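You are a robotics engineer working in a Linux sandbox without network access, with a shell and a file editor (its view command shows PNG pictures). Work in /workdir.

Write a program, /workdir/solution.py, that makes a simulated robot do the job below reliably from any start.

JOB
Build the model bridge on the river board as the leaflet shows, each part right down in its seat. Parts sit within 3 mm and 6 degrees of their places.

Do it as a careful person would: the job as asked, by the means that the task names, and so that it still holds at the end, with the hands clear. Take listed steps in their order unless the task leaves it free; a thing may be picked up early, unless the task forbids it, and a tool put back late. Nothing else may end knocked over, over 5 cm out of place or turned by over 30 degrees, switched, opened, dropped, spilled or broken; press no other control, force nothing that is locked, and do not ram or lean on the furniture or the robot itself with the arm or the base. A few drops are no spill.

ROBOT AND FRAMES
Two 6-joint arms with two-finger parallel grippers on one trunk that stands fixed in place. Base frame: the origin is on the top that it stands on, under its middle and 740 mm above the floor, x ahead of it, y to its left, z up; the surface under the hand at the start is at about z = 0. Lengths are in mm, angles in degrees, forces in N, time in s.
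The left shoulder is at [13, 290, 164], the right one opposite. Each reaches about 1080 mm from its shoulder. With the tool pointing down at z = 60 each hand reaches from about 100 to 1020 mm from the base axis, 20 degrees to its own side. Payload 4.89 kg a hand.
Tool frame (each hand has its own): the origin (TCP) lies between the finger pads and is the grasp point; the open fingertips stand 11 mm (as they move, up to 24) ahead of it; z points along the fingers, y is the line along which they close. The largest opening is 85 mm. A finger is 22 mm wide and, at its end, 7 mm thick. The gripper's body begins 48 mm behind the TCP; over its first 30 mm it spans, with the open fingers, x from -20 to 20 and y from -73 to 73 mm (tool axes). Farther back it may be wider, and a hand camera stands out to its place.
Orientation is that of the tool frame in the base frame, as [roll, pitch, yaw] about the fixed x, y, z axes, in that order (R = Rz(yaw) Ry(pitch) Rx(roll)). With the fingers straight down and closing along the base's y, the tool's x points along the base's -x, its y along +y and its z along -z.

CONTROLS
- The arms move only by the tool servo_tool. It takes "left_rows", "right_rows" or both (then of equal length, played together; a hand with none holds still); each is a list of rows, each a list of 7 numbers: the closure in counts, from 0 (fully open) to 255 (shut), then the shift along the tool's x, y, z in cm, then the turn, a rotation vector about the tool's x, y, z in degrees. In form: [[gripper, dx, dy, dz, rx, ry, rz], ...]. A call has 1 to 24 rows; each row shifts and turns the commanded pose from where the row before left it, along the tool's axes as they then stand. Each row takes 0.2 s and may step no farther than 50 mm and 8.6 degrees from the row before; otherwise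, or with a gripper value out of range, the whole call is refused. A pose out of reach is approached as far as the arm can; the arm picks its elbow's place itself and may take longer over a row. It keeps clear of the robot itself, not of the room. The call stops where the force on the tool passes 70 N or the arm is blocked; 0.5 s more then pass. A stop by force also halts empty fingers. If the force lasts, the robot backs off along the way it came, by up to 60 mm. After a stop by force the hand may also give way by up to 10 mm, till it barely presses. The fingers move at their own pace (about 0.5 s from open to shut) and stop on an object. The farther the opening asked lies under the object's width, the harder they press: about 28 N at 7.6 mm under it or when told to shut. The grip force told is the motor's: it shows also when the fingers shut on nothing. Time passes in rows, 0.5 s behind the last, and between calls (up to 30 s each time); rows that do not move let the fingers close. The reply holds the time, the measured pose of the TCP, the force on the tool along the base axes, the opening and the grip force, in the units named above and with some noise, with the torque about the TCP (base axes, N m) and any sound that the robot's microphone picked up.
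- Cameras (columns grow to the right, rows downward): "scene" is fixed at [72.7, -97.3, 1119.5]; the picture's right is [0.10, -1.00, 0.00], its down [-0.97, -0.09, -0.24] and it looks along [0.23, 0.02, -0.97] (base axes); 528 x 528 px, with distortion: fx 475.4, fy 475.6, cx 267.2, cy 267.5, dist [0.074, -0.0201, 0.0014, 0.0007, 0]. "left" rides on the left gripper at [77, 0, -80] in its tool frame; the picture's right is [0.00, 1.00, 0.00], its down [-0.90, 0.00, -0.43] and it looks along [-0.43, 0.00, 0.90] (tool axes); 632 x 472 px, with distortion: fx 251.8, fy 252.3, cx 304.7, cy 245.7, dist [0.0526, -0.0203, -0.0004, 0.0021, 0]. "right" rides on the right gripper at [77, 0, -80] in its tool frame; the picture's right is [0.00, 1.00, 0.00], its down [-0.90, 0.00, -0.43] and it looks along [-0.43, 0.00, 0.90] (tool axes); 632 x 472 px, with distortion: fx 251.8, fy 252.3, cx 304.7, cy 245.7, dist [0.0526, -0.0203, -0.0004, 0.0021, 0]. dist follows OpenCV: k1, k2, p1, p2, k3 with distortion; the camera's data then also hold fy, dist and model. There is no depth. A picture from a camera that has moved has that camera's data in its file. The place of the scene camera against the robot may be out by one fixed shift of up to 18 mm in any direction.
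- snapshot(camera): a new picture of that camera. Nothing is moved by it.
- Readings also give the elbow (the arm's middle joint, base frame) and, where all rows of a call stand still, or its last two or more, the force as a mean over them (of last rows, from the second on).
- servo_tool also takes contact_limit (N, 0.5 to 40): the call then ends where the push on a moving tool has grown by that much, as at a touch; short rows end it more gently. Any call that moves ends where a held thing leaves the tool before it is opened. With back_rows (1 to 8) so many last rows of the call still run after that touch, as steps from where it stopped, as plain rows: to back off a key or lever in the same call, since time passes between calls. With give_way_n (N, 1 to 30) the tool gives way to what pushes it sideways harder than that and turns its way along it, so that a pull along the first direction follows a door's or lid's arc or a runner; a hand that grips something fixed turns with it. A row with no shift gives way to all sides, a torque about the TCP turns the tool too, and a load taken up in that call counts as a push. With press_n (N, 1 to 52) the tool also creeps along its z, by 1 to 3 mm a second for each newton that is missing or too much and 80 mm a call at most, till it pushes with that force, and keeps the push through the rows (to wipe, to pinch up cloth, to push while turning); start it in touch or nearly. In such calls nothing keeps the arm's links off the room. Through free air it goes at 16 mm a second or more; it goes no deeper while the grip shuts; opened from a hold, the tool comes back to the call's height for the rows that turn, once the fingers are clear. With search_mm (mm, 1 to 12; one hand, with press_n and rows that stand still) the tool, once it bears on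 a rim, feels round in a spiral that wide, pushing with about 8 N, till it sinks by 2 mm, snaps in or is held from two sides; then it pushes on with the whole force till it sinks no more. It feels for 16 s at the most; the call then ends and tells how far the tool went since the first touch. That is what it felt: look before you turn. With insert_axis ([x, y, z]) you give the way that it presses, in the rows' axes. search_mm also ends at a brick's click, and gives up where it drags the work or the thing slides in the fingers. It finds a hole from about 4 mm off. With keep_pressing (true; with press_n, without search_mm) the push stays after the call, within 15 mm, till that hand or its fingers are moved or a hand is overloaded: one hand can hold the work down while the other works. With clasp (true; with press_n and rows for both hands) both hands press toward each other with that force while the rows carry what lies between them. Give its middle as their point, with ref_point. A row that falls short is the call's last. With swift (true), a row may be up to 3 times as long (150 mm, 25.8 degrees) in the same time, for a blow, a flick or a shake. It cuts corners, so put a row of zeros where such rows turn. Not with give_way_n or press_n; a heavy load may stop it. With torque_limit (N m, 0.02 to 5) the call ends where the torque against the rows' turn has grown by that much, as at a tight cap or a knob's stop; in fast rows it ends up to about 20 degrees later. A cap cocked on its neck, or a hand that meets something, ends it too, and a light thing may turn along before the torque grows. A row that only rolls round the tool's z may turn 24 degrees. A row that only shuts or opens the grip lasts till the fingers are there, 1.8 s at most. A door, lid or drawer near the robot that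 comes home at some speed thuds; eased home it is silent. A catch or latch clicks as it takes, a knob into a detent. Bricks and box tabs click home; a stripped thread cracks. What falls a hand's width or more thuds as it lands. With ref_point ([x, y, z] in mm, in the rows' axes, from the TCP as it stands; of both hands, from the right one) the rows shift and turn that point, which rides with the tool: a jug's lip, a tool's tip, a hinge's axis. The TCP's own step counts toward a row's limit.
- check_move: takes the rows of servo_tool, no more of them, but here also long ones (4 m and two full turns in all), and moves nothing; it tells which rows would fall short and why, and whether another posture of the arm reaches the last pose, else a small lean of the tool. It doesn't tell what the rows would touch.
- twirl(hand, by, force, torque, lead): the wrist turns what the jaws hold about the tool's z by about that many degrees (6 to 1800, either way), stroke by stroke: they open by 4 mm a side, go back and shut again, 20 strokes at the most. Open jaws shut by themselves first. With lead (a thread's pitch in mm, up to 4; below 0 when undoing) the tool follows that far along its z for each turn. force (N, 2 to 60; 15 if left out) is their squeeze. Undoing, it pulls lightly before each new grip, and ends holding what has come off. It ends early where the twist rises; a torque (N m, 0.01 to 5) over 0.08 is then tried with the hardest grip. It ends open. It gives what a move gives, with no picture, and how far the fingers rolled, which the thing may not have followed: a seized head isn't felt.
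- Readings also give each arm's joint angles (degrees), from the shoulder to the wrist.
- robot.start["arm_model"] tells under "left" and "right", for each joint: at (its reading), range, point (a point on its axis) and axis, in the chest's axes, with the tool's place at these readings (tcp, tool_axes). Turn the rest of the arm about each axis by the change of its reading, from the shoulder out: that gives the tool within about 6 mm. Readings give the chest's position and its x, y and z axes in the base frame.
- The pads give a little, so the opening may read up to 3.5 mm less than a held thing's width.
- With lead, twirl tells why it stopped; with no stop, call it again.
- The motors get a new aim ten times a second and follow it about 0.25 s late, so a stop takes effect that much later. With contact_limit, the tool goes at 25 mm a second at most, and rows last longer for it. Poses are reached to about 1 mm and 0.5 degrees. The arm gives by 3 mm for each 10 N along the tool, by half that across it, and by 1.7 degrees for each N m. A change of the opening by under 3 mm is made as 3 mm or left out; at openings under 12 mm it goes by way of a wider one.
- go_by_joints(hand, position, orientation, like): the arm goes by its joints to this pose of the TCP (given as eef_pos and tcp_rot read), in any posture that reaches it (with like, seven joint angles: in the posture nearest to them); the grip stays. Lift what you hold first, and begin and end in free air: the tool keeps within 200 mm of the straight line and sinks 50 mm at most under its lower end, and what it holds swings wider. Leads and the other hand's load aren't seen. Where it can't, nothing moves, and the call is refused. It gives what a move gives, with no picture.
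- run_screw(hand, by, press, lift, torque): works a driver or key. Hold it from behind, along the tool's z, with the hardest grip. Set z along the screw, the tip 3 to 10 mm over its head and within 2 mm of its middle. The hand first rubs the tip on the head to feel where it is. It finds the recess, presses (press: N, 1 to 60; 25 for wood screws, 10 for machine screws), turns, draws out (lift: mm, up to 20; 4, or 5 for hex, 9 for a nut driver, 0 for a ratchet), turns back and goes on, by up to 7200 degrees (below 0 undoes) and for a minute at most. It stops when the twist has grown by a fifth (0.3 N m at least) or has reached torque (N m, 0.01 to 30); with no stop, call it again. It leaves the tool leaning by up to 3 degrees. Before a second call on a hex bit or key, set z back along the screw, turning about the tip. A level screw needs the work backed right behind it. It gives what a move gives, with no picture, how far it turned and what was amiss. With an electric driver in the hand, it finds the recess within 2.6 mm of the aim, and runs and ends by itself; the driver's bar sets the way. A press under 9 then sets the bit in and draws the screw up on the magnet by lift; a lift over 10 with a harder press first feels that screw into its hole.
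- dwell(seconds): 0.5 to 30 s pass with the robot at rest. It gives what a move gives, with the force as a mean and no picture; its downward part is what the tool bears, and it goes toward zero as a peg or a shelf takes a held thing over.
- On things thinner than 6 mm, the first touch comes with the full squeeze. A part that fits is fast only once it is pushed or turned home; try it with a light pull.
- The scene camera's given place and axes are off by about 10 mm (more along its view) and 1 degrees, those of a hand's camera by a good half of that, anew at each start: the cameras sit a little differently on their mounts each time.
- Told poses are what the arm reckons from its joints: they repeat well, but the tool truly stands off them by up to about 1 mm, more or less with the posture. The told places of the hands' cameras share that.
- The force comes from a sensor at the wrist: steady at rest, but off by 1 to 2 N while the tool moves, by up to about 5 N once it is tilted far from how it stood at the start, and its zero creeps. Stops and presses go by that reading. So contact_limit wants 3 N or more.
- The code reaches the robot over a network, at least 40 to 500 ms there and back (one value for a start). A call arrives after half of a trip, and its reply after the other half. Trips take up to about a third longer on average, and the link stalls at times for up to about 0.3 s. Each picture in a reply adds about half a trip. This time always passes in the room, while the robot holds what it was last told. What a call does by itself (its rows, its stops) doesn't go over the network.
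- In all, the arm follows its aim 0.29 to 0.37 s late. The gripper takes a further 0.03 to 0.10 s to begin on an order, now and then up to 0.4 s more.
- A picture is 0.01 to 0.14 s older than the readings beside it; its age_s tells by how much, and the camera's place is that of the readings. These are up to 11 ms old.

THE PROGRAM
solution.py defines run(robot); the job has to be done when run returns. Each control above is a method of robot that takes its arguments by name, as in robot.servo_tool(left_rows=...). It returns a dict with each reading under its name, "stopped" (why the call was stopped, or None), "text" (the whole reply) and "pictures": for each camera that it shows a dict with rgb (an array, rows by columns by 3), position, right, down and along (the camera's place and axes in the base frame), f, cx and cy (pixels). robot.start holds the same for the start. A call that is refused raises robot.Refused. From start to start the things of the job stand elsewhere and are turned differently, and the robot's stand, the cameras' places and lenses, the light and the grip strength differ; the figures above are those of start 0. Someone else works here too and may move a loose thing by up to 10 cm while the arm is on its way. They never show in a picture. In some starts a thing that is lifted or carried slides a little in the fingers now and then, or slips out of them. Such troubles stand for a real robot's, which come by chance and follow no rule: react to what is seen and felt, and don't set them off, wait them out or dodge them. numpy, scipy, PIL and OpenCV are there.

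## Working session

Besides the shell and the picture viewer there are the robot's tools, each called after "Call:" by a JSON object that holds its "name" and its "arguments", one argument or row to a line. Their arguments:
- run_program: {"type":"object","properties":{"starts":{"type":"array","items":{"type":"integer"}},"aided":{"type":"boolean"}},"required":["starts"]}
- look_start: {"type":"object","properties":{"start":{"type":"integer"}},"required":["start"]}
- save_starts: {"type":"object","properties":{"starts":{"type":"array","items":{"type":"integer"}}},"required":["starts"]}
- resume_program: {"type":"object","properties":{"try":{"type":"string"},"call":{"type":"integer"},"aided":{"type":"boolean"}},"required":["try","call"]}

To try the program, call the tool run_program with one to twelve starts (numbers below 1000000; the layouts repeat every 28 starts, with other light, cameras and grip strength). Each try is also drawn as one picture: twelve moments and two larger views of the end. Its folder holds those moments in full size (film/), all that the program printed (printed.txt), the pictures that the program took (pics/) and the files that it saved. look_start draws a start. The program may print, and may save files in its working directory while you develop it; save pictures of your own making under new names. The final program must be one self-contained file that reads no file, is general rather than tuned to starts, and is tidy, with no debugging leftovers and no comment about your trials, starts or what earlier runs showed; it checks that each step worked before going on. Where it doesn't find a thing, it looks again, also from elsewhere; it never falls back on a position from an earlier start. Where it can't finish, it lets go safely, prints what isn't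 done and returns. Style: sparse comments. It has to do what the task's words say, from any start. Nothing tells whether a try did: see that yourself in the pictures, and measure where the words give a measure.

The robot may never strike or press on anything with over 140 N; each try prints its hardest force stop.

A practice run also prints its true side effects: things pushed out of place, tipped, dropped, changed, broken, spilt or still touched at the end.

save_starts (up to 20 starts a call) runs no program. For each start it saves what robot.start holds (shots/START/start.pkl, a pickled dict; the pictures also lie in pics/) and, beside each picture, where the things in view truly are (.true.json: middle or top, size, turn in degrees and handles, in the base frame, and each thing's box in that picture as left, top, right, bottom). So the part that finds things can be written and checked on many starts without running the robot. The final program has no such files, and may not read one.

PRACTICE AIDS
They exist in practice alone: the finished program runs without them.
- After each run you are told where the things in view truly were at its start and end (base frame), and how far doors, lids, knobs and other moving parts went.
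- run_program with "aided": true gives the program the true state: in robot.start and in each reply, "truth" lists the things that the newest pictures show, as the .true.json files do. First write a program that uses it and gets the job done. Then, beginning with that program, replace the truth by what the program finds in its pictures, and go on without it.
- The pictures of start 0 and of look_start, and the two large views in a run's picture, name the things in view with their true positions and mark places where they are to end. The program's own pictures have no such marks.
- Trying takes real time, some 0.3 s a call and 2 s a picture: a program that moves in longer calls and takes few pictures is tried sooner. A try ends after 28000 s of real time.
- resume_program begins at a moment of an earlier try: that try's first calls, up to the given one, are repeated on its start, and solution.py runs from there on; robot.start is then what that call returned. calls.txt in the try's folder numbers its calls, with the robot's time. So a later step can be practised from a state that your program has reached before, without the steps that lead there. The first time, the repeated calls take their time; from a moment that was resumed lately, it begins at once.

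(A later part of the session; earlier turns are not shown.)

```bash
cd /workdir && cat src/a_geom.py src/b_arm.py
```

```text
"""Builds the model bridge: finds the parts with the hand cameras and seats them in the leaflet's order."""
import bisect
import contextlib
import copy
import functools
import itertools

import cv2
import numpy as np
from scipy import ndimage
from scipy.optimize import least_squares, linear_sum_assignment
from scipy.spatial import ConvexHull
from scipy.spatial.transform import Rotation

HANDS = ("left", "right")
OTHER = {"left": "right", "right": "left"}
UP = np.array([0.0, 0.0, 1.0])
FINGERS_DOWN = np.diag([-1.0, 1.0, -1.0, 1.0])


# ---------------------------------------------------------------- poses

def pose(x=0.0, y=0.0, z=0.0, yaw=0.0, pitch=0.0, roll=0.0):
    T = np.eye(4)
    T[:3, :3] = Rotation.from_euler("xyz", [roll, pitch, yaw], degrees=True).as_matrix()
    T[:3, 3] = x, y, z
    return T


def tool(x, y, z, yaw=0.0, tilt=0.0):
    """Fingers down, the camera behind the heading yaw; tilt leans the hand about its closing line."""
    return pose(x, y, z, yaw) @ FINGERS_DOWN @ pose(pitch=tilt)


def twist(v):
    """Pose from a shift (mm) and a rotation vector (degrees)."""
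    T = np.eye(4)
    T[:3, :3] = cv2.Rodrigues(np.radians(np.asarray(v[3:6], float)))[0]
    T[:3, 3] = v[:3]
    return T


def twists(shifts, spins):
    T = np.tile(np.eye(4), (len(shifts), 1, 1))
    T[:, :3, :3], T[:, :3, 3] = Rotation.from_rotvec(spins, degrees=True).as_matrix(), shifts
    return T


def untwist(T):
    return np.r_[T[:3, 3], Rotation.from_matrix(T[:3, :3]).as_rotvec(degrees=True)]


def inv(T):
    out = np.eye(4)
    out[:3, :3] = T[:3, :3].T
    out[:3, 3] = -T[:3, :3].T @ T[:3, 3]
    return out


def apply(T, points):
    return np.asarray(points) @ T[:3, :3].T + T[:3, 3]


def shifted(T, by):
    out = T.copy()
    out[:3, 3] += by
    return out


def raised(T, dz):
    return shifted(T, dz * UP)


def backed(T, distance):
    """A tool's pose, drawn back the steepest way that its pads allow."""
    closing = T[..., :3, 1]
    out = np.array(T)
    out[..., :3, 3] += distance * unit(UP - closing * closing[..., 2:])
    return out


def turned(T, spin, about):
    """A pose turned by a rotation vector about a point, both in the base frame."""
    return pose(*about) @ twist(np.r_[0, 0, 0, spin]) @ pose(*-about) @ T


def swing(a, b):
    """The least turn that takes one direction to another."""
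    return unit(np.cross(a, b)) * np.degrees(np.arccos(np.clip(a @ b, -1, 1)))


def heading(T):
    return np.degrees(np.arctan2(T[1, 0], T[0, 0]))


def lean(T):
    return np.degrees(np.arccos(np.clip(T[2, 2], -1, 1)))


def wrap(angle, period=360.0):
    return (angle + period / 2) % period - period / 2


def unit(v):
    return v / np.maximum(np.linalg.norm(v, axis=-1, keepdims=True), 1e-9)


def dot(a, b):
    return np.einsum("...i,...i->...", a, b)


def by_axis(axis, along, across, about, tip):
    """Figures for the shifts and turns of a frame, by whether its axes lie along this direction or across it."""
    on = np.abs(axis) > 0.7
    return np.r_[np.where(on, along, across), np.where(on, about, tip)]


def box_points(xs, ys, zs):
    return np.array(list(itertools.product(xs, ys, zs)), float)


class Solid:
    """Convex hull of some points, in one colour; a round one shows no creases."""

    def __init__(self, points, colour="any", round_=False):
        hull = ConvexHull(points)
        self.points = np.asarray(points, float)[hull.vertices]
        self.planes = np.unique(hull.equations.round(4) + 0.0, axis=0)
        self.colour, self.round = colour, round_

    def edges(self):
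        on = np.abs(self.points @ self.planes[:, :3].T + self.planes[:, 3]) < 0.04
        return [(self.points[i], self.points[j]) for i, j in itertools.combinations(range(len(on)), 2)
                if (on[i] & on[j]).sum() >= 2]

    def moved(self, T):
        out = copy.copy(self)
        out.points = apply(T, self.points)
        normals = self.planes[:, :3] @ T[:3, :3].T
        out.planes = np.c_[normals, self.planes[:, 3] - normals @ T[:3, 3]]
        return out

    def distance(self, points):
        return (points @ self.planes[:, :3].T + self.planes[:, 3]).max(-1)

    def meet(self, eye, rays):
        """How far along each ray from the eye the solid begins (inf: never), and at which face."""
        rate = rays @ self.planes[:, :3].T
        t = -(self.planes[:, :3] @ eye + self.planes[:, 3]) / np.where(np.abs(rate) < 1e-9, 1e-9, rate)
        entering = np.where(rate < -1e-9, t, -np.inf)
        near, far = entering.max(1), np.where(rate < -1e-9, np.inf, t).min(1)
        return np.where((near < far) & (far > 0), near, np.inf), entering.argmax(1)
# ---------------------------------------------------------------- the robot's own shape

SHOULDER = {"left": np.array([60.0, 420.0, 164.0]), "right": np.array([60.0, -420.0, 164.0])}
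SIDE = {"left": -1.0, "right": 1.0}
UPPER, FOREARM, WRIST_OFFSET, WRIST_LINK, TOOL_LENGTH = 425.0, 392.0, 134.0, 100.0, 242.0
LINK_RADII = np.array([64, 60, 50, 55, 38, 40, 40, 40, 40, 24, 20], float)
LINK_PAIRS = [(i, j) for i in (0, 1, 2) for j in range(5, 13)] + [(4, j) for j in range(7, 13)]
# The gaps that are kept between one link and another; the last two links stand for the load.
MARGINS = np.array([[38] * 6 + [30] * 3 + [22, 22, 48, 48]] + [[38] * 10 + [22] * 3] * 4)
MAST = (np.array([[0, 0, 0], [-105, 0, 110], [-5, 0, 110]], float),
        np.array([[0, 0, 20], [55, 0, 110], [-190, 0, 950]], float), np.array([52.0, 27.0, 22.0]))


def segment_gap(a0, a1, b0, b1):
    u, v, w = a1 - a0, b1 - b0, a0 - b0
    a, b, c, d, e = dot(u, u) + 1e-9, dot(u, v), dot(v, v) + 1e-9, dot(u, w), dot(v, w)
    s = np.clip((b * e - c * d) / np.maximum(a * c - b * b, 1e-9), 0, 1)
    t = np.clip((b * s + e) / c, 0, 1)
    s = np.clip((b * t - d) / a, 0, 1)
    return np.linalg.norm(w + s[..., None] * u - t[..., None] * v, axis=-1)


class Posture:
    """Elbow-up inverse kinematics for a batch of tool poses, with the links and the load as capsules."""

    def __init__(self, hand, poses, load=None):
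        T = np.asarray(poses).reshape(-1, 4, 4)
        base, side = SHOULDER[hand], SIDE[hand]
        tx, ty, tz, tcp = (T[:, :3, i] for i in range(4))
        wrist = tcp - TOOL_LENGTH * tz
        d = wrist - base
        span = np.hypot(d[:, 0], d[:, 1])
        pan = np.arctan2(d[:, 1], d[:, 0]) - side * np.arcsin(np.clip(WRIST_OFFSET / span, 0, 1))
        out = np.c_[np.cos(pan), np.sin(pan), 0 * pan]
        left = np.cross(UP, out)
        aside = side * left
        link = unit(np.cross(tz, left))
        knuckle = wrist - WRIST_LINK * link - WRIST_OFFSET * aside
        r, h = dot(knuckle - base, out), knuckle[:, 2] - base[2]
        bend = np.arccos(np.clip((r * r + h * h - UPPER ** 2 - FOREARM ** 2) / (2 * UPPER * FOREARM), -1, 1))
        lift = np.arctan2(r, h) - np.arctan2(FOREARM * np.sin(bend), UPPER + FOREARM * np.cos(bend))
        upper = np.sin(lift)[:, None] * out + np.cos(lift)[:, None] * UP
        elbow = base + UPPER * upper
        self.pan, self.lift, self.bend = np.degrees([pan, lift, bend])
        self.roll = np.degrees(np.arctan2(dot(np.cross(link, tx), tz), -dot(link, tx)))
        self.reserve = UPPER + FOREARM - 3 - np.hypot(r, h)
        self.within = ((span > WRIST_OFFSET + 25) & (np.abs(self.pan) < 165) & (self.lift > -90) & (self.lift < 108)
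                       & (self.bend < 162) & (np.abs(self.roll) < 171))
        ends = [(base * [1, 1, 0] + 0 * d, base + 20 * UP + 0 * d),
                (base + 38 * aside, base + 158 * aside),
                (base + 138 * aside, base + 138 * aside + 400 * upper),
                (elbow + 27 * aside, elbow + 147 * aside),
                (elbow + 7 * aside, knuckle + 7 * aside),
                (knuckle - 13 * aside, knuckle + 127 * aside),
                (wrist - 110 * link, wrist + 10 * link),
                (wrist - 20 * tz, wrist + 60 * tz),
                (wrist + 60 * tz, tcp - 85 * tz),
                (tcp - 35 * tz - 48 * ty, tcp - 35 * tz + 48 * ty),
                (tcp - 100 * tz + 40 * tx, tcp - 92 * tz + 82 * tx)]
        self.hand, self.radii = hand, LINK_RADII
        if load:
            order, half = np.argsort(load.shape.size), np.diag(load.shape.size - load.shape.size.min()) / 2
            for side in (half[order[1]], -half[order[1]]):
                ends.append([tcp + T[:, :3, :3] @ apply(load.T, load.shape.middle + side + s * half[order[2]]) for s in (1, -1)])
            self.radii = np.r_[LINK_RADII, [load.shape.size.min() / 2] * 2]
        self.a, self.b = (np.stack(e, 1) for e in zip(*ends))

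    def gaps_to(self, a, b, radii):
        gaps = segment_gap(self.a[:, :, None], self.b[:, :, None], a, b) - self.radii[:, None] - radii
        return gaps.min((1, 2))

    def slack(self):
        """For each pose, the room to spare before the arm would refuse it for its joints, itself, the mast or the other arm's foot."""
        i, j = np.array([pair for pair in LINK_PAIRS if pair[1] < len(self.radii)]).T
        own = segment_gap(self.a[:, i], self.b[:, i], self.a[:, j], self.b[:, j]) - self.radii[i] - self.radii[j]
        foot = SHOULDER[OTHER[self.hand]]
        across = segment_gap(self.a, self.b, foot * [1, 1, 0], foot + 20 * UP) - self.radii - LINK_RADII[0]
        gaps = np.c_[own - MARGINS[i, j], across - MARGINS[0, :len(self.radii)], self.gaps_to(*MAST) - 16, self.reserve / 2]
        return np.where(self.within, gaps.min(1), -99.0)

    def slack_to(self, other):
        return self.gaps_to(other.a[:, None], other.b[:, None], other.radii) - 24


def fingertip(gap):
    return float(np.interp(gap, [0, 18, 32, 45, 65, 85], [24.1, 24.2, 23.4, 21.8, 17.4, 10.9]))


def gripper_pieces(gap):
    """Corner points of the two fingers, their linkages and the palm, in the tool frame."""
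    tip, half, pieces = fingertip(gap), gap / 2, []
    for s in (1, -1):
        pieces.append(np.r_[box_points((-11, 11), (s * half, s * (half + 7)), (tip, tip - 38)),
                            box_points((-8, 8), (s * (half + 13),), (tip - 20, tip - 38))])
        pieces.append(np.r_[box_points((-13.5, 13.5), (s * (half + 1), s * (half + 19)), (tip - 38, tip - 50)),
                            box_points((-13.5, 13.5), (s * (0.6 * half + 47),), (0.6 * tip - 55, 0.6 * tip - 72)),
                            box_points((-19.5, 19.5), (s * half, s * (half + 14)), (tip - 50,)),
                            box_points((-19.5, 19.5), (s * 6, s * 30), (-75, -82))])
    pieces.append(np.r_[box_points((-20, 20), (-36, 36), (-62, -140)), box_points((-37, 37), (-18, 18), (-64, -140))])
    return pieces


def surface_points(corners, step):
    points = []
    for a, b, c in corners[ConvexHull(corners).simplices]:
        n = int(max(np.linalg.norm(b - a), np.linalg.norm(c - a), np.linalg.norm(c - b)) / step * 1.5) + 1
        points += [a + (b - a) * i / n + (c - a) * j / n for i in range(n + 1) for j in range(n + 1 - i)]
    points = np.array(points)
    return np.r_[corners, points[np.unique(np.round(points / step), axis=0, return_index=True)[1]]]


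@functools.cache
def hand_cloud(gap):
    pieces = gripper_pieces(gap) + [box_points((58, 98), (-24, 24), (-70, -112)), box_points((30, 70), (-12, 12), (-92, -125))]
    return np.vstack([surface_points(p, 4.0 if i in (0, 2) else 8.0) for i, p in enumerate(pieces)])


def clearance(poses, cloud, solids):
    """Least distance between the cloud, carried through the poses, and the solids."""
    poses = np.asarray(poses).reshape(-1, 4, 4)
    points = (cloud @ poses[:, :3, :3].transpose(0, 2, 1) + poses[:, None, :3, 3])
    low, high, least = points.min(1), points.max(1), 40.0
    for solid in solids:
        near = ((low < solid.points.max(0) + least) & (high > solid.points.min(0) - least)).all(1)
        if near.any():
            least = min(least, solid.distance(points[near].reshape(-1, 3)).min())
    return least


def link_clearance(posture, solids):
    """For each pose, the distance of the links from the solids; shoulder and hand are surer of their places than the rest."""
    t = np.linspace(0, 1, 9)[:, None, None, None]
    points = posture.a[:, 1:9] * (1 - t) + posture.b[:, 1:9] * t
    radii = np.broadcast_to(LINK_RADII[1:9] - [10, 0, 0, 0, 0, 0, 0, 10], points.shape[:3])
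    gaps, low = np.full(radii.shape, 40.0), points[..., 2] - radii - 40
    for solid in solids:
        near = low < solid.points[:, 2].max()
        gaps[near] = np.minimum(gaps[near], solid.distance(points[near]) - radii[near])
    return gaps.min((0, 2))


def between(A, B, step=30.0, turn=8.0):
    """Poses on the straight way from A (left out) to B."""
    spin = untwist(inv(A) @ B)[3:]
    shift = B[:3, 3] - A[:3, 3]
    n = max(1, int(np.ceil(max(np.linalg.norm(shift) / step, np.linalg.norm(spin) / turn))))
    return [shifted(A @ twist(np.r_[0, 0, 0, spin * i / n]), shift * i / n) for i in range(1, n + 1)]


def sweep(hand, A, B, arc):
    """Poses from A (left out) to B, straight or round the shoulder, turning the way that the wrist allows."""
    ends = Posture(hand, [A, B])
    yaws, leans = [], []
    for T, guess in zip((A, B), ends.pan + ends.roll):
        spin = swing(-UP, T[:3, 2])
        yaws.append(guess + wrap(heading(twist(np.r_[0, 0, 0, -spin]) @ T @ FINGERS_DOWN) - guess))
        leans.append(spin @ pose(yaw=yaws[-1])[:3, :3])

    def places(t):
        line = A[:3, 3] * (1 - t) + B[:3, 3] * t
        a, b = (complex(*(T[:2, 3] - SHOULDER[hand][:2])) for T in (A, B))
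        z = (abs(a) * (1 - t) + abs(b) * t) * np.exp(1j * (np.angle(a) * (1 - t) + np.angle(b) * t))
        return np.c_[SHOULDER[hand][:2] + np.c_[z.real, z.imag], line[:, 2]] if arc else line

    length = np.linalg.norm(np.diff(places(np.linspace(0, 1, 20)[:, None]), axis=0), axis=1).sum()
    turn = np.hypot(yaws[1] - yaws[0], np.linalg.norm(leans[1] - leans[0]))
    t = np.linspace(0, 1, int(max(length / 44, turn / 8)) + 2)[1:, None]
    headings = twists(places(t), UP * (yaws[0] * (1 - t) + yaws[1] * t))
    return list(headings @ twists(0 * t * UP, leans[0] * (1 - t) + leans[1] * t) @ FINGERS_DOWN)


def detours(hand, A, B, load, slack):
    """Ways from A to B by two stops drawn at random, for tight corners; the shortest first."""
    def free(a, b):
        return Posture(hand, sweep(hand, a, b, False), load).slack().min() > slack

    rng, line = np.random.default_rng(0), np.array([A] + sweep(hand, A, B, False))
    stops = line[rng.integers(len(line), size=400)] @ twists(np.zeros((400, 3)), rng.normal(0, [14, 14, 30], (400, 3)))
    stops[:, :3, 3] += np.c_[rng.normal(0, 70, (400, 2)), rng.exponential(50, 400)]
    stops = stops[Posture(hand, stops, load).slack() > 4][:160]
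    ways = [[A, a, b, B] for a, b in itertools.product([T for T in stops if free(A, T)], [T for T in stops if free(T, B)])]
    ways.sort(key=lambda way: np.linalg.norm(np.diff(way, axis=0)[:, :3] * [100, 100, 100, 1], axis=(1, 2)).sum())
    return (way for way in ways[:400] if free(way[1], way[2]))
```

```bash
cd /workdir && cat src/c_kit.py src/e_motion.py src/f_grips.py
```

```text
# ---------------------------------------------------------------- the kit

def block(xs, ys, zs, colour):
    return Solid(box_points(xs, ys, zs), colour)


def plate(outline, half, colour):
    """An outline in the x-z plane, with a thickness along y."""
    return Solid([(x, y, z) for x, z in outline for y in (-half, half)], colour)


def patch(xs, ys, z, colour, layer=1):
    """Colour printed on a level face."""
    return block(xs, ys, (z - 0.3, z + 0.02 * layer), colour)


def disc(radius, z, sides=12):
    angles = np.arange(sides) * 2 * np.pi / sides
    return np.c_[radius * np.cos(angles), radius * np.sin(angles), np.full(sides, z)]


class Shape:
    """A kind of thing: its solids as seen, its bodies as bumped into, and samples along its edges."""

    def __init__(self, name, solids, bodies=None, period=180, samples=None):
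        self.name, self.solids, self.period, self.members = name, solids, period, [(self, np.eye(4))]
        self.hull = Solid(np.vstack([s.points for s in solids]))
        self.bodies = bodies or [self.hull]
        self.size = np.ptp(self.hull.points, axis=0)
        self.middle = (self.hull.points.max(0) + self.hull.points.min(0)) / 2
        self.points, self.tangents, self.weights = samples or edge_samples(solids, np.clip(self.size.max() / 45, 1.5, 6.0))

    def cloud(self):
        return np.vstack([surface_points(s.points, 6.0) for s in self.bodies])

    def lowest(self, T):
        return apply(T, self.hull.points)[:, 2].min()

    def apart(self, A, B):
        """How far a corner has to go from one pose to the other."""
        twins = [apply(B @ pose(yaw=turn), self.hull.points) for turn in range(0, 360, self.period)]
        return np.linalg.norm(twins - apply(A, self.hull.points), axis=2).max(1).min()

    def slides(self, T, share=0.25):
        """Poses in steps along its length, out to a share of that either way."""
        n = int(share * self.size.max() / 10)
        return [T @ pose(*(10 * i * (self.size == self.size.max()))) for i in range(-n, n + 1)]

    def laid(self, T, level):
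        """The nearest pose in which it lies square on this level."""
        axis = T[:3, np.abs(T[2, :3]).argmax()]
        T = turned(T, swing(axis * np.sign(axis[2]), UP), apply(T, self.middle))
        return raised(T, level - self.lowest(T))


def moved(solids, T):
    return [s.moved(T) for s in solids]


def joined(name, members, period=360):
    """One shape out of several (shape, pose) pairs."""
    samples = zip(*((apply(T, s.points), s.tangents @ T[:3, :3].T, s.weights) for s, T in members))
    shape = Shape(name, [b for s, T in members for b in moved(s.solids, T)], [b for s, T in members for b in moved(s.bodies, T)],
                  period, [np.concatenate(column) for column in samples])
    shape.members = members
    return shape


def edge_samples(solids, step):
    """Points, directions and weights along the edges; of two that run close together the upper, later one counts."""
    samples, taken = [], np.zeros((0, 2, 3))
    for solid in (s for s in reversed(solids) if s.colour != "any"):
        for a, b in sorted(solid.edges(), key=lambda ends: -ends[0][2] - ends[1][2]):
            length = np.linalg.norm(b - a)
            if length > 2.2:
                n, inset = max(3, int(length / step)), min(1.5 / length, 0.3)
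                points = a + (b - a) * np.linspace(inset, 1 - inset, n)[:, None]
                beside = taken[np.abs(unit(taken[:, 1] - taken[:, 0]) @ (b - a)) > 0.99 * length]
                gaps = segment_gap(points[:, None], points[:, None], beside[:, 0], beside[:, 1])
                samples += [(p, (b - a) / length, (6 / n) ** 0.5) for p in points[(gaps > 1.15).all(1)]]
                taken = np.r_[taken, [(a, b)]]
    return map(np.array, zip(*samples))


def board_shape():
    outline = [(sx * x, sy * y) for x, y in ((225, 47), (222.7, 52.7), (217, 55)) for sx in (1, -1) for sy in (1, -1)]
    solids = [Solid([(x, y, z) for x, y in outline for z in zs], colour)
              for zs, colour in (((0, 19.9), "wood"), ((19.7, 20), "green"))]
    solids.append(patch((-55, 55), (-55.01, 55.01), 20, "blue"))
    for s in (1, -1):
        solids += [patch((s * 54, s * 71), (-55.02, 55.02), 20, "any", 2),
                   patch((s * 75.7, s * 100.3), (-28.3, 28.3), 20, "wood"),
                   patch((s * 104.6, s * 215.2), (-22.3, 22.3), 20, "wood")]
    return Shape("board", solids)


def pier_shape():
    body = Solid(np.r_[box_points((-11.95, 11.95), (-27.9, 27.9), (1, 33.9)), box_points((-11, 11), (-27, 27), (0,))], "stone")
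    peg = Solid(np.r_[disc(4, 33.8), disc(4, 42.5), disc(2.2, 46)], "wood", True)
    return Shape("pier", [body, peg], [body, peg])


def deck_shape():
    solids = [block((-103, 103), (-29, 29), (0, 13.9), "wood"), patch((-103.01, 103.01), (-29.01, 29.01), 14, "road", 0)]
    solids += [patch((-84.3, 84.3), (y - 3.3, y + 3.3), 14, "wood") for y in (-22, 22)]
    solids += [patch((x - 7, x + 7), (-1.2, 1.2), 14, "white") for x in range(-56, 57, 28)]
    return Shape("deck", solids)


def truss_shape():
    pieces = [[(-82.8, 0), (82.8, 0), (84, 1.2), (84, 14), (82.1, 18), (-82.1, 18), (-84, 14), (-84, 1.2)],
              [(-64.2, 55), (64.2, 55), (58.9, 66), (-58.9, 66)]]
    for s in (1, -1):
        pieces += [[(s * x, z) for x, z in outline] for outline in (
            [(84, 14), (58.9, 66), (49.5, 66), (74.5, 14)],
            [(5.3, 65), (5.3, 70.5), (6.8, 72), (35.2, 72), (36.7, 70.5), (36.7, 65)],
            [(47.3, 65), (47.3, 70.5), (48.8, 72), (56, 72), (59.38, 65)])]
    solids = [plate(outline, 3, "red") for outline in pieces]
    return Shape("truss", solids + [plate([(-73, 18), (73, 18), (55, 55), (-55, 55)], 2.9, "any")])


def beam_shape():
    pieces = [[(-31, 7), (31, 7), (31, 20), (-31, 20)],
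              [(-17.2, 0), (17.2, 0), (18.7, 1.5), (18.7, 8), (-18.7, 8), (-18.7, 1.5)]]
    pieces += [[(s * x, z) for x, z in ((26.8, 0), (31, 0), (31, 8), (25.3, 8), (25.3, 1.5))] for s in (1, -1)]
    return Shape("beam", [plate(outline, 5, "yellow").moved(pose(yaw=90)) for outline in pieces])


def ramp_shape():
    slope = pose(z=28, pitch=-np.degrees(np.arctan2(40, 110)))
    solids = [plate([(-55, 0), (55, 0), (55, 48), (-55, 8)], 22, "wood"), patch((-57.5, 57.5), (-21, 21), 0, "road").moved(slope)]
    solids += [patch((x - 7, x + 7), (-1.2, 1.2), 0, "white", 2).moved(slope) for x in (-42, -14, 14, 42)]
    return Shape("ramp", solids, period=360)


BOARD, PIER, DECK, TRUSS, BEAM, RAMP = board_shape(), pier_shape(), deck_shape(), truss_shape(), beam_shape(), ramp_shape()
HOLDER = Shape("holder", [block((-55, 55), (-38, 38), (0, 26), "wood")])
RACK = joined("rack", [(HOLDER, pose()), (TRUSS, pose(0, 22, 12)), (TRUSS, pose(0, -22, 12))], 180)
TABLE = block((-2000, 2000), (-2000, 2000), (-100, 0), "any")
FEET = [Solid(np.r_[disc(100, -100, 24), disc(100, 230, 24)] + base * [1, 1, 0]) for base in SHOULDER.values()]
LEAFLET = Shape("leaflet", [plate([(-96, 0), (-94, 0), (58, 264), (56, 265)], 210, "paper"), block((-94, 96), (-210, 210), (0, 1), "paper")],
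                [plate([(-98, 0), (97, 0), (70, 267), (54, 267)], 212, "any")], 360)

# The leaflet's steps in their order: the seats in the board's frame, how deep they are, and which part forms them.
SEATS = {PIER: [pose(x, 0, 14) for x in (88, -88)],
         DECK: [pose(0, 0, 48)],
         TRUSS: [pose(0, y, 53) for y in (22, -22)],
         BEAM: [pose(x, 0, 112) for x in (0, 42, -42)],
         RAMP: [pose(160, 0, 14, 180), pose(-160, 0, 14)]}
DEPTHS = {PIER: 6, DECK: 12, TRUSS: 9, BEAM: 13, RAMP: 6}
BEARERS = {DECK: PIER, TRUSS: DECK, BEAM: TRUSS}
# ---------------------------------------------------------------- moving

class Setback(Exception):
    """A step did not work out. lost: the shape that has gone missing, and where it was last known to be."""

    def __init__(self, text, lost=None):
        super().__init__(text)
        self.lost = lost


class Load:
    """A part in a hand: the grip that it was taken with, its pose in the tool's frame, and whether that pose is sure."""

    def __init__(self, shape, grip, sure=True):
        self.shape, self.grip, self.width, self.T, self.sure = shape, grip, grip.width, inv(grip.T), sure


def carried_cloud(load):
    if load:
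        return np.r_[hand_cloud(load.width)[::4], apply(load.T, load.shape.cloud[::3]), apply(load.T, load.shape.hull.points)]
    return hand_cloud(85)[::4]


def rest_poses(hand):
    poses = []
    for angle, span, z in itertools.product((10, -15, 35, -40, 60, -80, -120, -160, 90, 120), (400, 300), (380, 500)):
        a = -SIDE[hand] * angle
        poses.append(tool(*(SHOULDER[hand] + apply(pose(yaw=a), [span, 0, 0]))[:2], z, a))
    return [T for T, slack in zip(poses, Posture(hand, poses).slack()) if slack > 10]


def overhead(hand, T, height):
    """The pose so much higher up; at the end of the arm's reach it lies nearer to the shoulder."""
    poses = [shifted(T, height * UP + step * unit((SHOULDER[hand] - T[:3, 3]) * [1, 1, 0])) for step in range(0, 121, 10)]
    return poses[np.argmax(Posture(hand, poses).reserve > 4)]


def crossings(hand, A, B, wide):
    """Simple ways from A to B: straight, round the shoulder, and by a stop nearer to it or farther out."""
    for span, arc in itertools.product((None, 400, 520, 330)[:1 + 3 * wide], (False, True)):
        stops = [A, B]
        if span:
            half = sweep(hand, A, B, True)
            stops.insert(1, half[(len(half) - 1) // 2].copy())
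            stops[1][:2, 3] = SHOULDER[hand][:2] + span * unit(stops[1][:2, 3] - SHOULDER[hand][:2])
        yield stops, arc


class Arms:
    """Plays paths on the arms and keeps track of the commanded poses."""

    def __init__(self, robot, room):
        self.robot, self.reading, self.room = robot, robot.start, room
        self.aim = {h: self.measured(h) for h in HANDS}
        self.doubt = dict.fromkeys(HANDS, 0.3)
        self.opening, self.load = dict.fromkeys(HANDS, 85), dict.fromkeys(HANDS)
        self.rests, self.link_room, self.refused = {h: rest_poses(h) for h in HANDS}, 14.0, []

    def measured(self, hand):
        return pose(*self.reading[hand + "_eef_pos"], *self.reading[hand + "_tcp_rot"][::-1])

    def gap(self, hand):
        return self.reading[hand + "_finger_gap"]

    def force(self, hand):
        return np.array(self.reading.get(hand + "_mean force") or self.reading[hand + "_wrist_force"], float)

    def rows(self, hand, poses):
        steps = [untwist(inv(a) @ b) * [0.1, 0.1, 0.1, 1, 1, 1] for a, b in zip([self.aim[hand]] + poses, poses)]
        return [[255 - 3 * self.opening[hand], *map(float, step)] for step in steps]

    def play(self, hand, poses=(), still=0, retreating=False, **options):
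        """Runs through the poses; tells whether a touch ended the move."""
        path = [T for a, b in itertools.pairwise([self.aim[hand], *poses]) for T in between(a, b, 49, 8.5)]
        poses = path + [path[-1] if path else self.aim[hand]] * still
        for i in range(0, len(poses), 24):
            chunk, start, load, self.refused = poses[i:i + 24], self.aim[hand], self.load[hand], []
            try:
                self.reading = self.robot.servo_tool(**{hand + "_rows": self.rows(hand, chunk)}, **options)
            except self.robot.Refused as refusal:
                raise Setback(f"a move of the {hand} hand was refused: {refusal}") from None
            stop, end, reached = self.reading["stopped"] or "", chunk[-1], self.measured(hand)
            touched = "as much as was asked" in stop
            if touched:
                way = unit(end[:3, 3] - start[:3, 3])
                self.aim[hand] = shifted(end, way * (way @ (reached - end)[:3, 3]))
            elif "press_n" in options:
                self.aim[hand], self.doubt[hand] = raised(reached, -0.36 * self.force(hand)[2]), 4.0
            elif stop or np.abs(untwist(inv(end) @ reached)).max() > 8:
                self.aim[hand], self.doubt[hand], stop = reached, 4.0, stop or "it fell short"
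            else:
                self.aim[hand] = end
            if load and ("left the tool" in stop or self.gap(hand) < load.width - 4):
                self.load[hand] = None
                raise Setback(f"the {load.shape.name} slipped out of the {hand} hand", (load.shape, apply(reached @ load.T, load.shape.middle)))
            if touched:
                return True
            if stop:
                passed = [start] + chunk
                last = np.argmin([np.linalg.norm(untwist(inv(T) @ reached)) for T in passed])
                if not retreating:
                    self.play(hand, [passed[max(0, last - 1)]], retreating=True)
                raise Setback(f"the {hand} hand was stopped: {stop}")
        if path and still and not options:
            # Resting poses scatter about the commanded one, so their running mean tells where that lies.
            gain = self.doubt[hand] / (self.doubt[hand] + 1)
            self.aim[hand] = self.aim[hand] @ twist(gain * untwist(inv(self.aim[hand]) @ self.measured(hand)))
            self.doubt[hand] = gain + 0.05
        return False

    def line(self, hand, goal, step=30.0, still=0, **options):
        return self.play(hand, between(self.aim[hand], goal, step), still, **options)

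    def press(self, hand, force, poses=(), still=4):
        self.play(hand, poses, still, press_n=force, insert_axis=[float(v) for v in -self.aim[hand][2, :3]])

    def press_home(self, hand, force):
        for _ in range(4):
            self.press(hand, force)
            if self.force(hand)[2] > 0.7 * force:
                return

    def set_fingers(self, hand, opening):
        self.opening[hand] = min(85, opening)
        if opening:
            self.load[hand] = None
        self.play(hand, still=2)

    def grip(self, hand, width):
        """Shuts the fingers; on wide things by steps, since there the tips move forward as well and would strike."""
        for opening in [width + 4, width - 3] * (width > 30) + [0]:
            self.set_fingers(hand, opening)

    def rise(self, hand, height):
        """Goes straight up to this height, or as far toward it as the arm can."""
        poses = [raised(self.aim[hand], dz) for dz in np.arange(0, height - self.aim[hand][2, 3] + 10, 20)]
        if len(poses) > 1:
            slack = Posture(hand, poses).slack()
            slack = np.minimum(slack, Posture(hand, poses).slack_to(Posture(OTHER[hand], self.aim[OTHER[hand]])))
            self.line(hand, poses[np.cumprod(slack >= min(0, slack[0] - 1)).sum() - 1], still=2)

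    def reachable(self, hand, poses):
        spaced = [poses[i] for i in np.unique(np.linspace(0, len(poses) - 1, 25).round().astype(int)[1:])]
        question = {hand + "_rows": self.rows(hand, spaced)}
        with contextlib.suppress(self.robot.Refused):
            if question not in self.refused and "fall short" not in self.robot.check_move(**question)["text"]:
                return True
        self.refused.append(question)
        return False

    def routes(self, hand, start, goal, load, solids):
        """Ways that rise, cross over and come down again, clear of the solids and of the arm itself. Loads stay low."""
        cloud, ends, clutter = carried_cloud(load), Posture(hand, [start, goal], load), [self.room.clutter]
        low = [apply(T, cloud)[:, 2].min() for T in (start, goal)]
        slack = min(0.0, ends.slack().min() - 1)
        link_room = min(self.link_room, link_clearance(Posture(hand, start), solids + clutter)[0] - 2)
        margin = min(12.0, clearance(raised(start, max(0.0, 120 - low[0])), cloud, solids) - 5, clearance(goal, cloud, solids) - 1)

        def ways(level, plain):
            A, B = (overhead(hand, T, level - z) if level > z else T for T, z in zip((start, goal), low))
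            ascent = between(start, A, 30) + [A] if A[2, 3] > start[2, 3] + 1 else []
            descent = [B] + between(B, goal, 35) if B[2, 3] > goal[2, 3] else []
            for stops, arc in crossings(hand, A, B, level >= 120) if plain else ((way, False) for way in detours(hand, A, B, load, slack)):
                onward = [T for a, b in itertools.pairwise(stops) for T in sweep(hand, a, b, arc)] + descent
                posture = Posture(hand, ascent + onward, load)
                if posture.slack().min() >= slack and np.abs(np.diff(posture.roll)).max(initial=0) < 90:
                    if link_clearance(posture, solids + clutter).min() > link_room:
                        dense = [T for a, b in itertools.pairwise([A] + onward) for T in between(a, b, 16, 6)]
                        if clearance(dense, cloud, solids + clutter * (level < 120)) > margin:
                            yield ascent + onward

        found = False
        if link_clearance(Posture(hand, goal), solids + clutter)[0] > link_room:
            for level in [24, 42, 66, 98] * bool(load) + [120, 160, 220, 300]:
                for path in ways(level, True):
                    found = True
                    yield path
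            if not found:
                yield from ways(150, False)

    def refuges(self, hand, coming):
        """Poses in which this arm would be clear of the other one's coming postures: the roomy ones first, the present one best."""
        slacks = [(min(p.slack_to(Posture(hand, T)).min() for p in coming), T) for T in [self.aim[hand]] + self.rests[hand]]
        return [T for slack, T in sorted(slacks, key=lambda pair: pair[0] < 30) if slack > 0]

    def make_way(self, hand, coming, polite=True):
        refuges = self.refuges(hand, coming)
        moves = (T is self.aim[hand] or not self.load[hand] and self.travel(hand, T, polite=polite) for T in refuges[:6])
        return any(moves) or any(T is self.aim[hand] for T in refuges)

    def travel(self, hand, goal, then=(), polite=False):
        """Goes to the goal through free air; the poses in then, which are to follow, have to be open as well.

        A polite move leaves the other arm where it is."""
        other, then, load = OTHER[hand], list(then), self.load[hand]
        for i, path in enumerate(itertools.islice(self.routes(hand, self.aim[hand], goal, load, self.room.obstacles()), 9)):
            posture = Posture(hand, path + then, load)
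            slack = posture.slack_to(Posture(other, self.aim[other]))
            if slack.min() < 30 and not polite and i < 3 and self.make_way(other, [posture]) or slack.min() > np.clip(slack[0] - 1, -8, 0):
                if self.reachable(hand, path + then):
                    self.play(hand, path, still=2)
                    return True
        return False
# ---------------------------------------------------------------- grips

# Holds for seating a part: heading of the hand, width, height of the fingertips, places along the pads, cost.
HOLDS = {PIER: [(90, 24, 12, (0,), 0), (0, 56, 12, (0,), 2)],
         DECK: [(0, 58, 2.5, (0, 20, -20, 40, -40), 0)],
         TRUSS: [(0, 6, 44, (0, 21, -21, 40, -40), 0)],
         BEAM: [(90, 10, 4, (0,), 0)],
         RAMP: [(0, 44, 11.5, (14, 26, 38), 0)]}
# Holds from any side: a turn that takes y to the closing line, the width, and points midway between the pads.
ANY_HOLDS = {PIER: [(pose(yaw=90), 24, [(0, y, 17) for y in (0, 14, -14)]), (pose(), 56, [(0, 0, 17)])],
             DECK: [(pose(), 58, [(x, 0, 7) for x in (0, 40, -40, 75, -75)])],
             TRUSS: [(pose(roll=90), 72, [(x, 0, 36) for x in (21, -21, 45, -45)]),
                     (pose(), 6, [(0, 0, 54), (40, 0, 54), (-40, 0, 54), (0, 0, 14), (55, 0, 14), (-55, 0, 14)])],
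             BEAM: [(pose(yaw=90), 10, [(0, y, 11) for y in (0, 16, -16)]), (pose(), 62, [(0, 0, 10)]), (pose(roll=90), 20, [(0, 0, 10)])],
             RAMP: [(pose(), 44, [(14, 0, 16), (36, 0, 22), (-14, 0, 11), (-40, 0, 7)]), (pose(roll=90, pitch=-10), 39, [(20, 0, 17.6)])]}
# How a part can be laid on the table, upright first and then by how far it is from that.
LIES = {PIER: [pose(), pose(pitch=90), pose(pitch=-90), pose(roll=90), pose(roll=-90)],
        DECK: [pose(), pose(pitch=90), pose(pitch=-90), pose(roll=180)],
        TRUSS: [pose(), pose(roll=90), pose(roll=-90)],
        BEAM: [pose(), pose(pitch=90), pose(pitch=-90)],
        RAMP: [pose(), pose(pitch=90), pose(roll=90), pose(roll=-90)]}


class Grip:
    """A way to hold a shape: the tool's pose in the shape's frame, and the width between the pads."""

    def __init__(self, T, width, cost):
        self.T, self.width, self.cost = T, width, cost
        self.tips = apply(T, box_points((-11, 11), (-width / 2 - 7, width / 2 + 7), (fingertip(width),)))


@functools.cache
def grips(shape):
    found = []
    for yaw, width, low, places, cost in HOLDS[shape]:
        for place, flip, tilt in itertools.product(places, (0, 180), (0, 10, -10, 20, -20, 30, -30, 40, -40)):
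            z = low + 10 * np.cos(np.radians(tilt)) + 11 * abs(np.sin(np.radians(tilt)))
            T = pose(yaw=yaw) @ tool(place, 0, z, flip, tilt) @ pose(z=10 - fingertip(width))
            if clearance(T, hand_cloud(width + 6), shape.bodies) > 2:
                found.append(Grip(T, width, cost + (abs(place - places[0]) / 18) ** 1.5))
    return found


@functools.cache
def any_grips(shape):
    """Grips from all round, the cheaper the more of the pads bears on the part."""
    found = []
    for turn, width, points in ANY_HOLDS[shape]:
        pads = box_points((width / 2 - 1.5, 1.5 - width / 2), np.arange(-10, 11, 2), fingertip(width) - np.arange(0.75, 30, 1.5))[:, [1, 0, 2]]
        offsets = [twist((aside, 0, depth - fingertip(width), 0, 0, 0)) for aside in (0, 4, -4, 8, -8) for depth in (9, 5, 2.2, 0, -2, -4.5)]
        for point, angle in itertools.product(points, range(0, 360, 15)):
            side = pose(*point) @ turn @ pose(pitch=angle)
            for T in side @ np.array(offsets):
                area = 3 * (shape.hull.distance(apply(T, pads)) < 0).reshape(2, -1).sum(1).min()
                if area > 45:
                    cost = 200 / area + np.linalg.norm(point - shape.middle) / 60
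                    found += [Grip(T, width, cost), Grip(T @ np.diag([-1, -1, 1, 1]), width, cost)]
    return found


def tightness(room, ample):
    return np.where(room > 1.5, 4 * np.maximum(1 - room / ample, 0) ** 2, np.inf)


def stance_costs(hand, tools, solids):
    """For each pose of the tool, how awkward it is for the arm to come down to it."""
    tilt, span = np.degrees(np.arccos(np.clip(-tools[:, 2, 2], -1, 1))), np.linalg.norm((tools[:, :3, 3] - SHOULDER[hand])[:, :2], axis=1)
    slack = np.min([Posture(hand, backed(tools, distance)).slack() for distance in (-2, 30, 60, 110)], 0)
    costs = tightness(slack, 20) + (tilt / 20) ** 2 + span / 700
    able = costs < np.inf
    costs[able] += tightness(link_clearance(Posture(hand, tools[able]), solids) - 14, 16)
    return costs


def usable(shape, T, holds):
    """The grips that come from above, more or less, and stay off what the shape rests on."""
    floor = shape.lowest(T) + 0.6 - T[2, 3]
    return [g for g in holds if T[2, :3] @ g.T[:3, 2] < -0.56 and (g.tips @ T[2, :3]).min() > floor]


def can_lay(shape, lie, grip):
    return bool(usable(shape, lie, [grip])) and apply(lie @ grip.T, hand_cloud(grip.width))[:, 2].min() > 0.5


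def righting_grips(shape, lie):
    """For each direction of the hand, the best grip by which a part that lies so can be laid down a better way."""
    better = [shape.laid(T, 0.0) for T in itertools.takewhile(lambda T: T[2, :3] @ lie[2, :3] < 0.9, LIES[shape])]
    holds = [grip for grip in usable(shape, lie, any_grips(shape)) if any(can_lay(shape, T, grip) for T in better)]
    return {tuple(grip.T[:3, :3].round(2).ravel()): grip for grip in sorted(holds, key=lambda grip: -grip.cost)}.values()


def descent_room(T, gap, solids):
    return clearance([backed(T, distance) for distance in (3, 12, 25, 45, 70)], hand_cloud(gap), solids)
```

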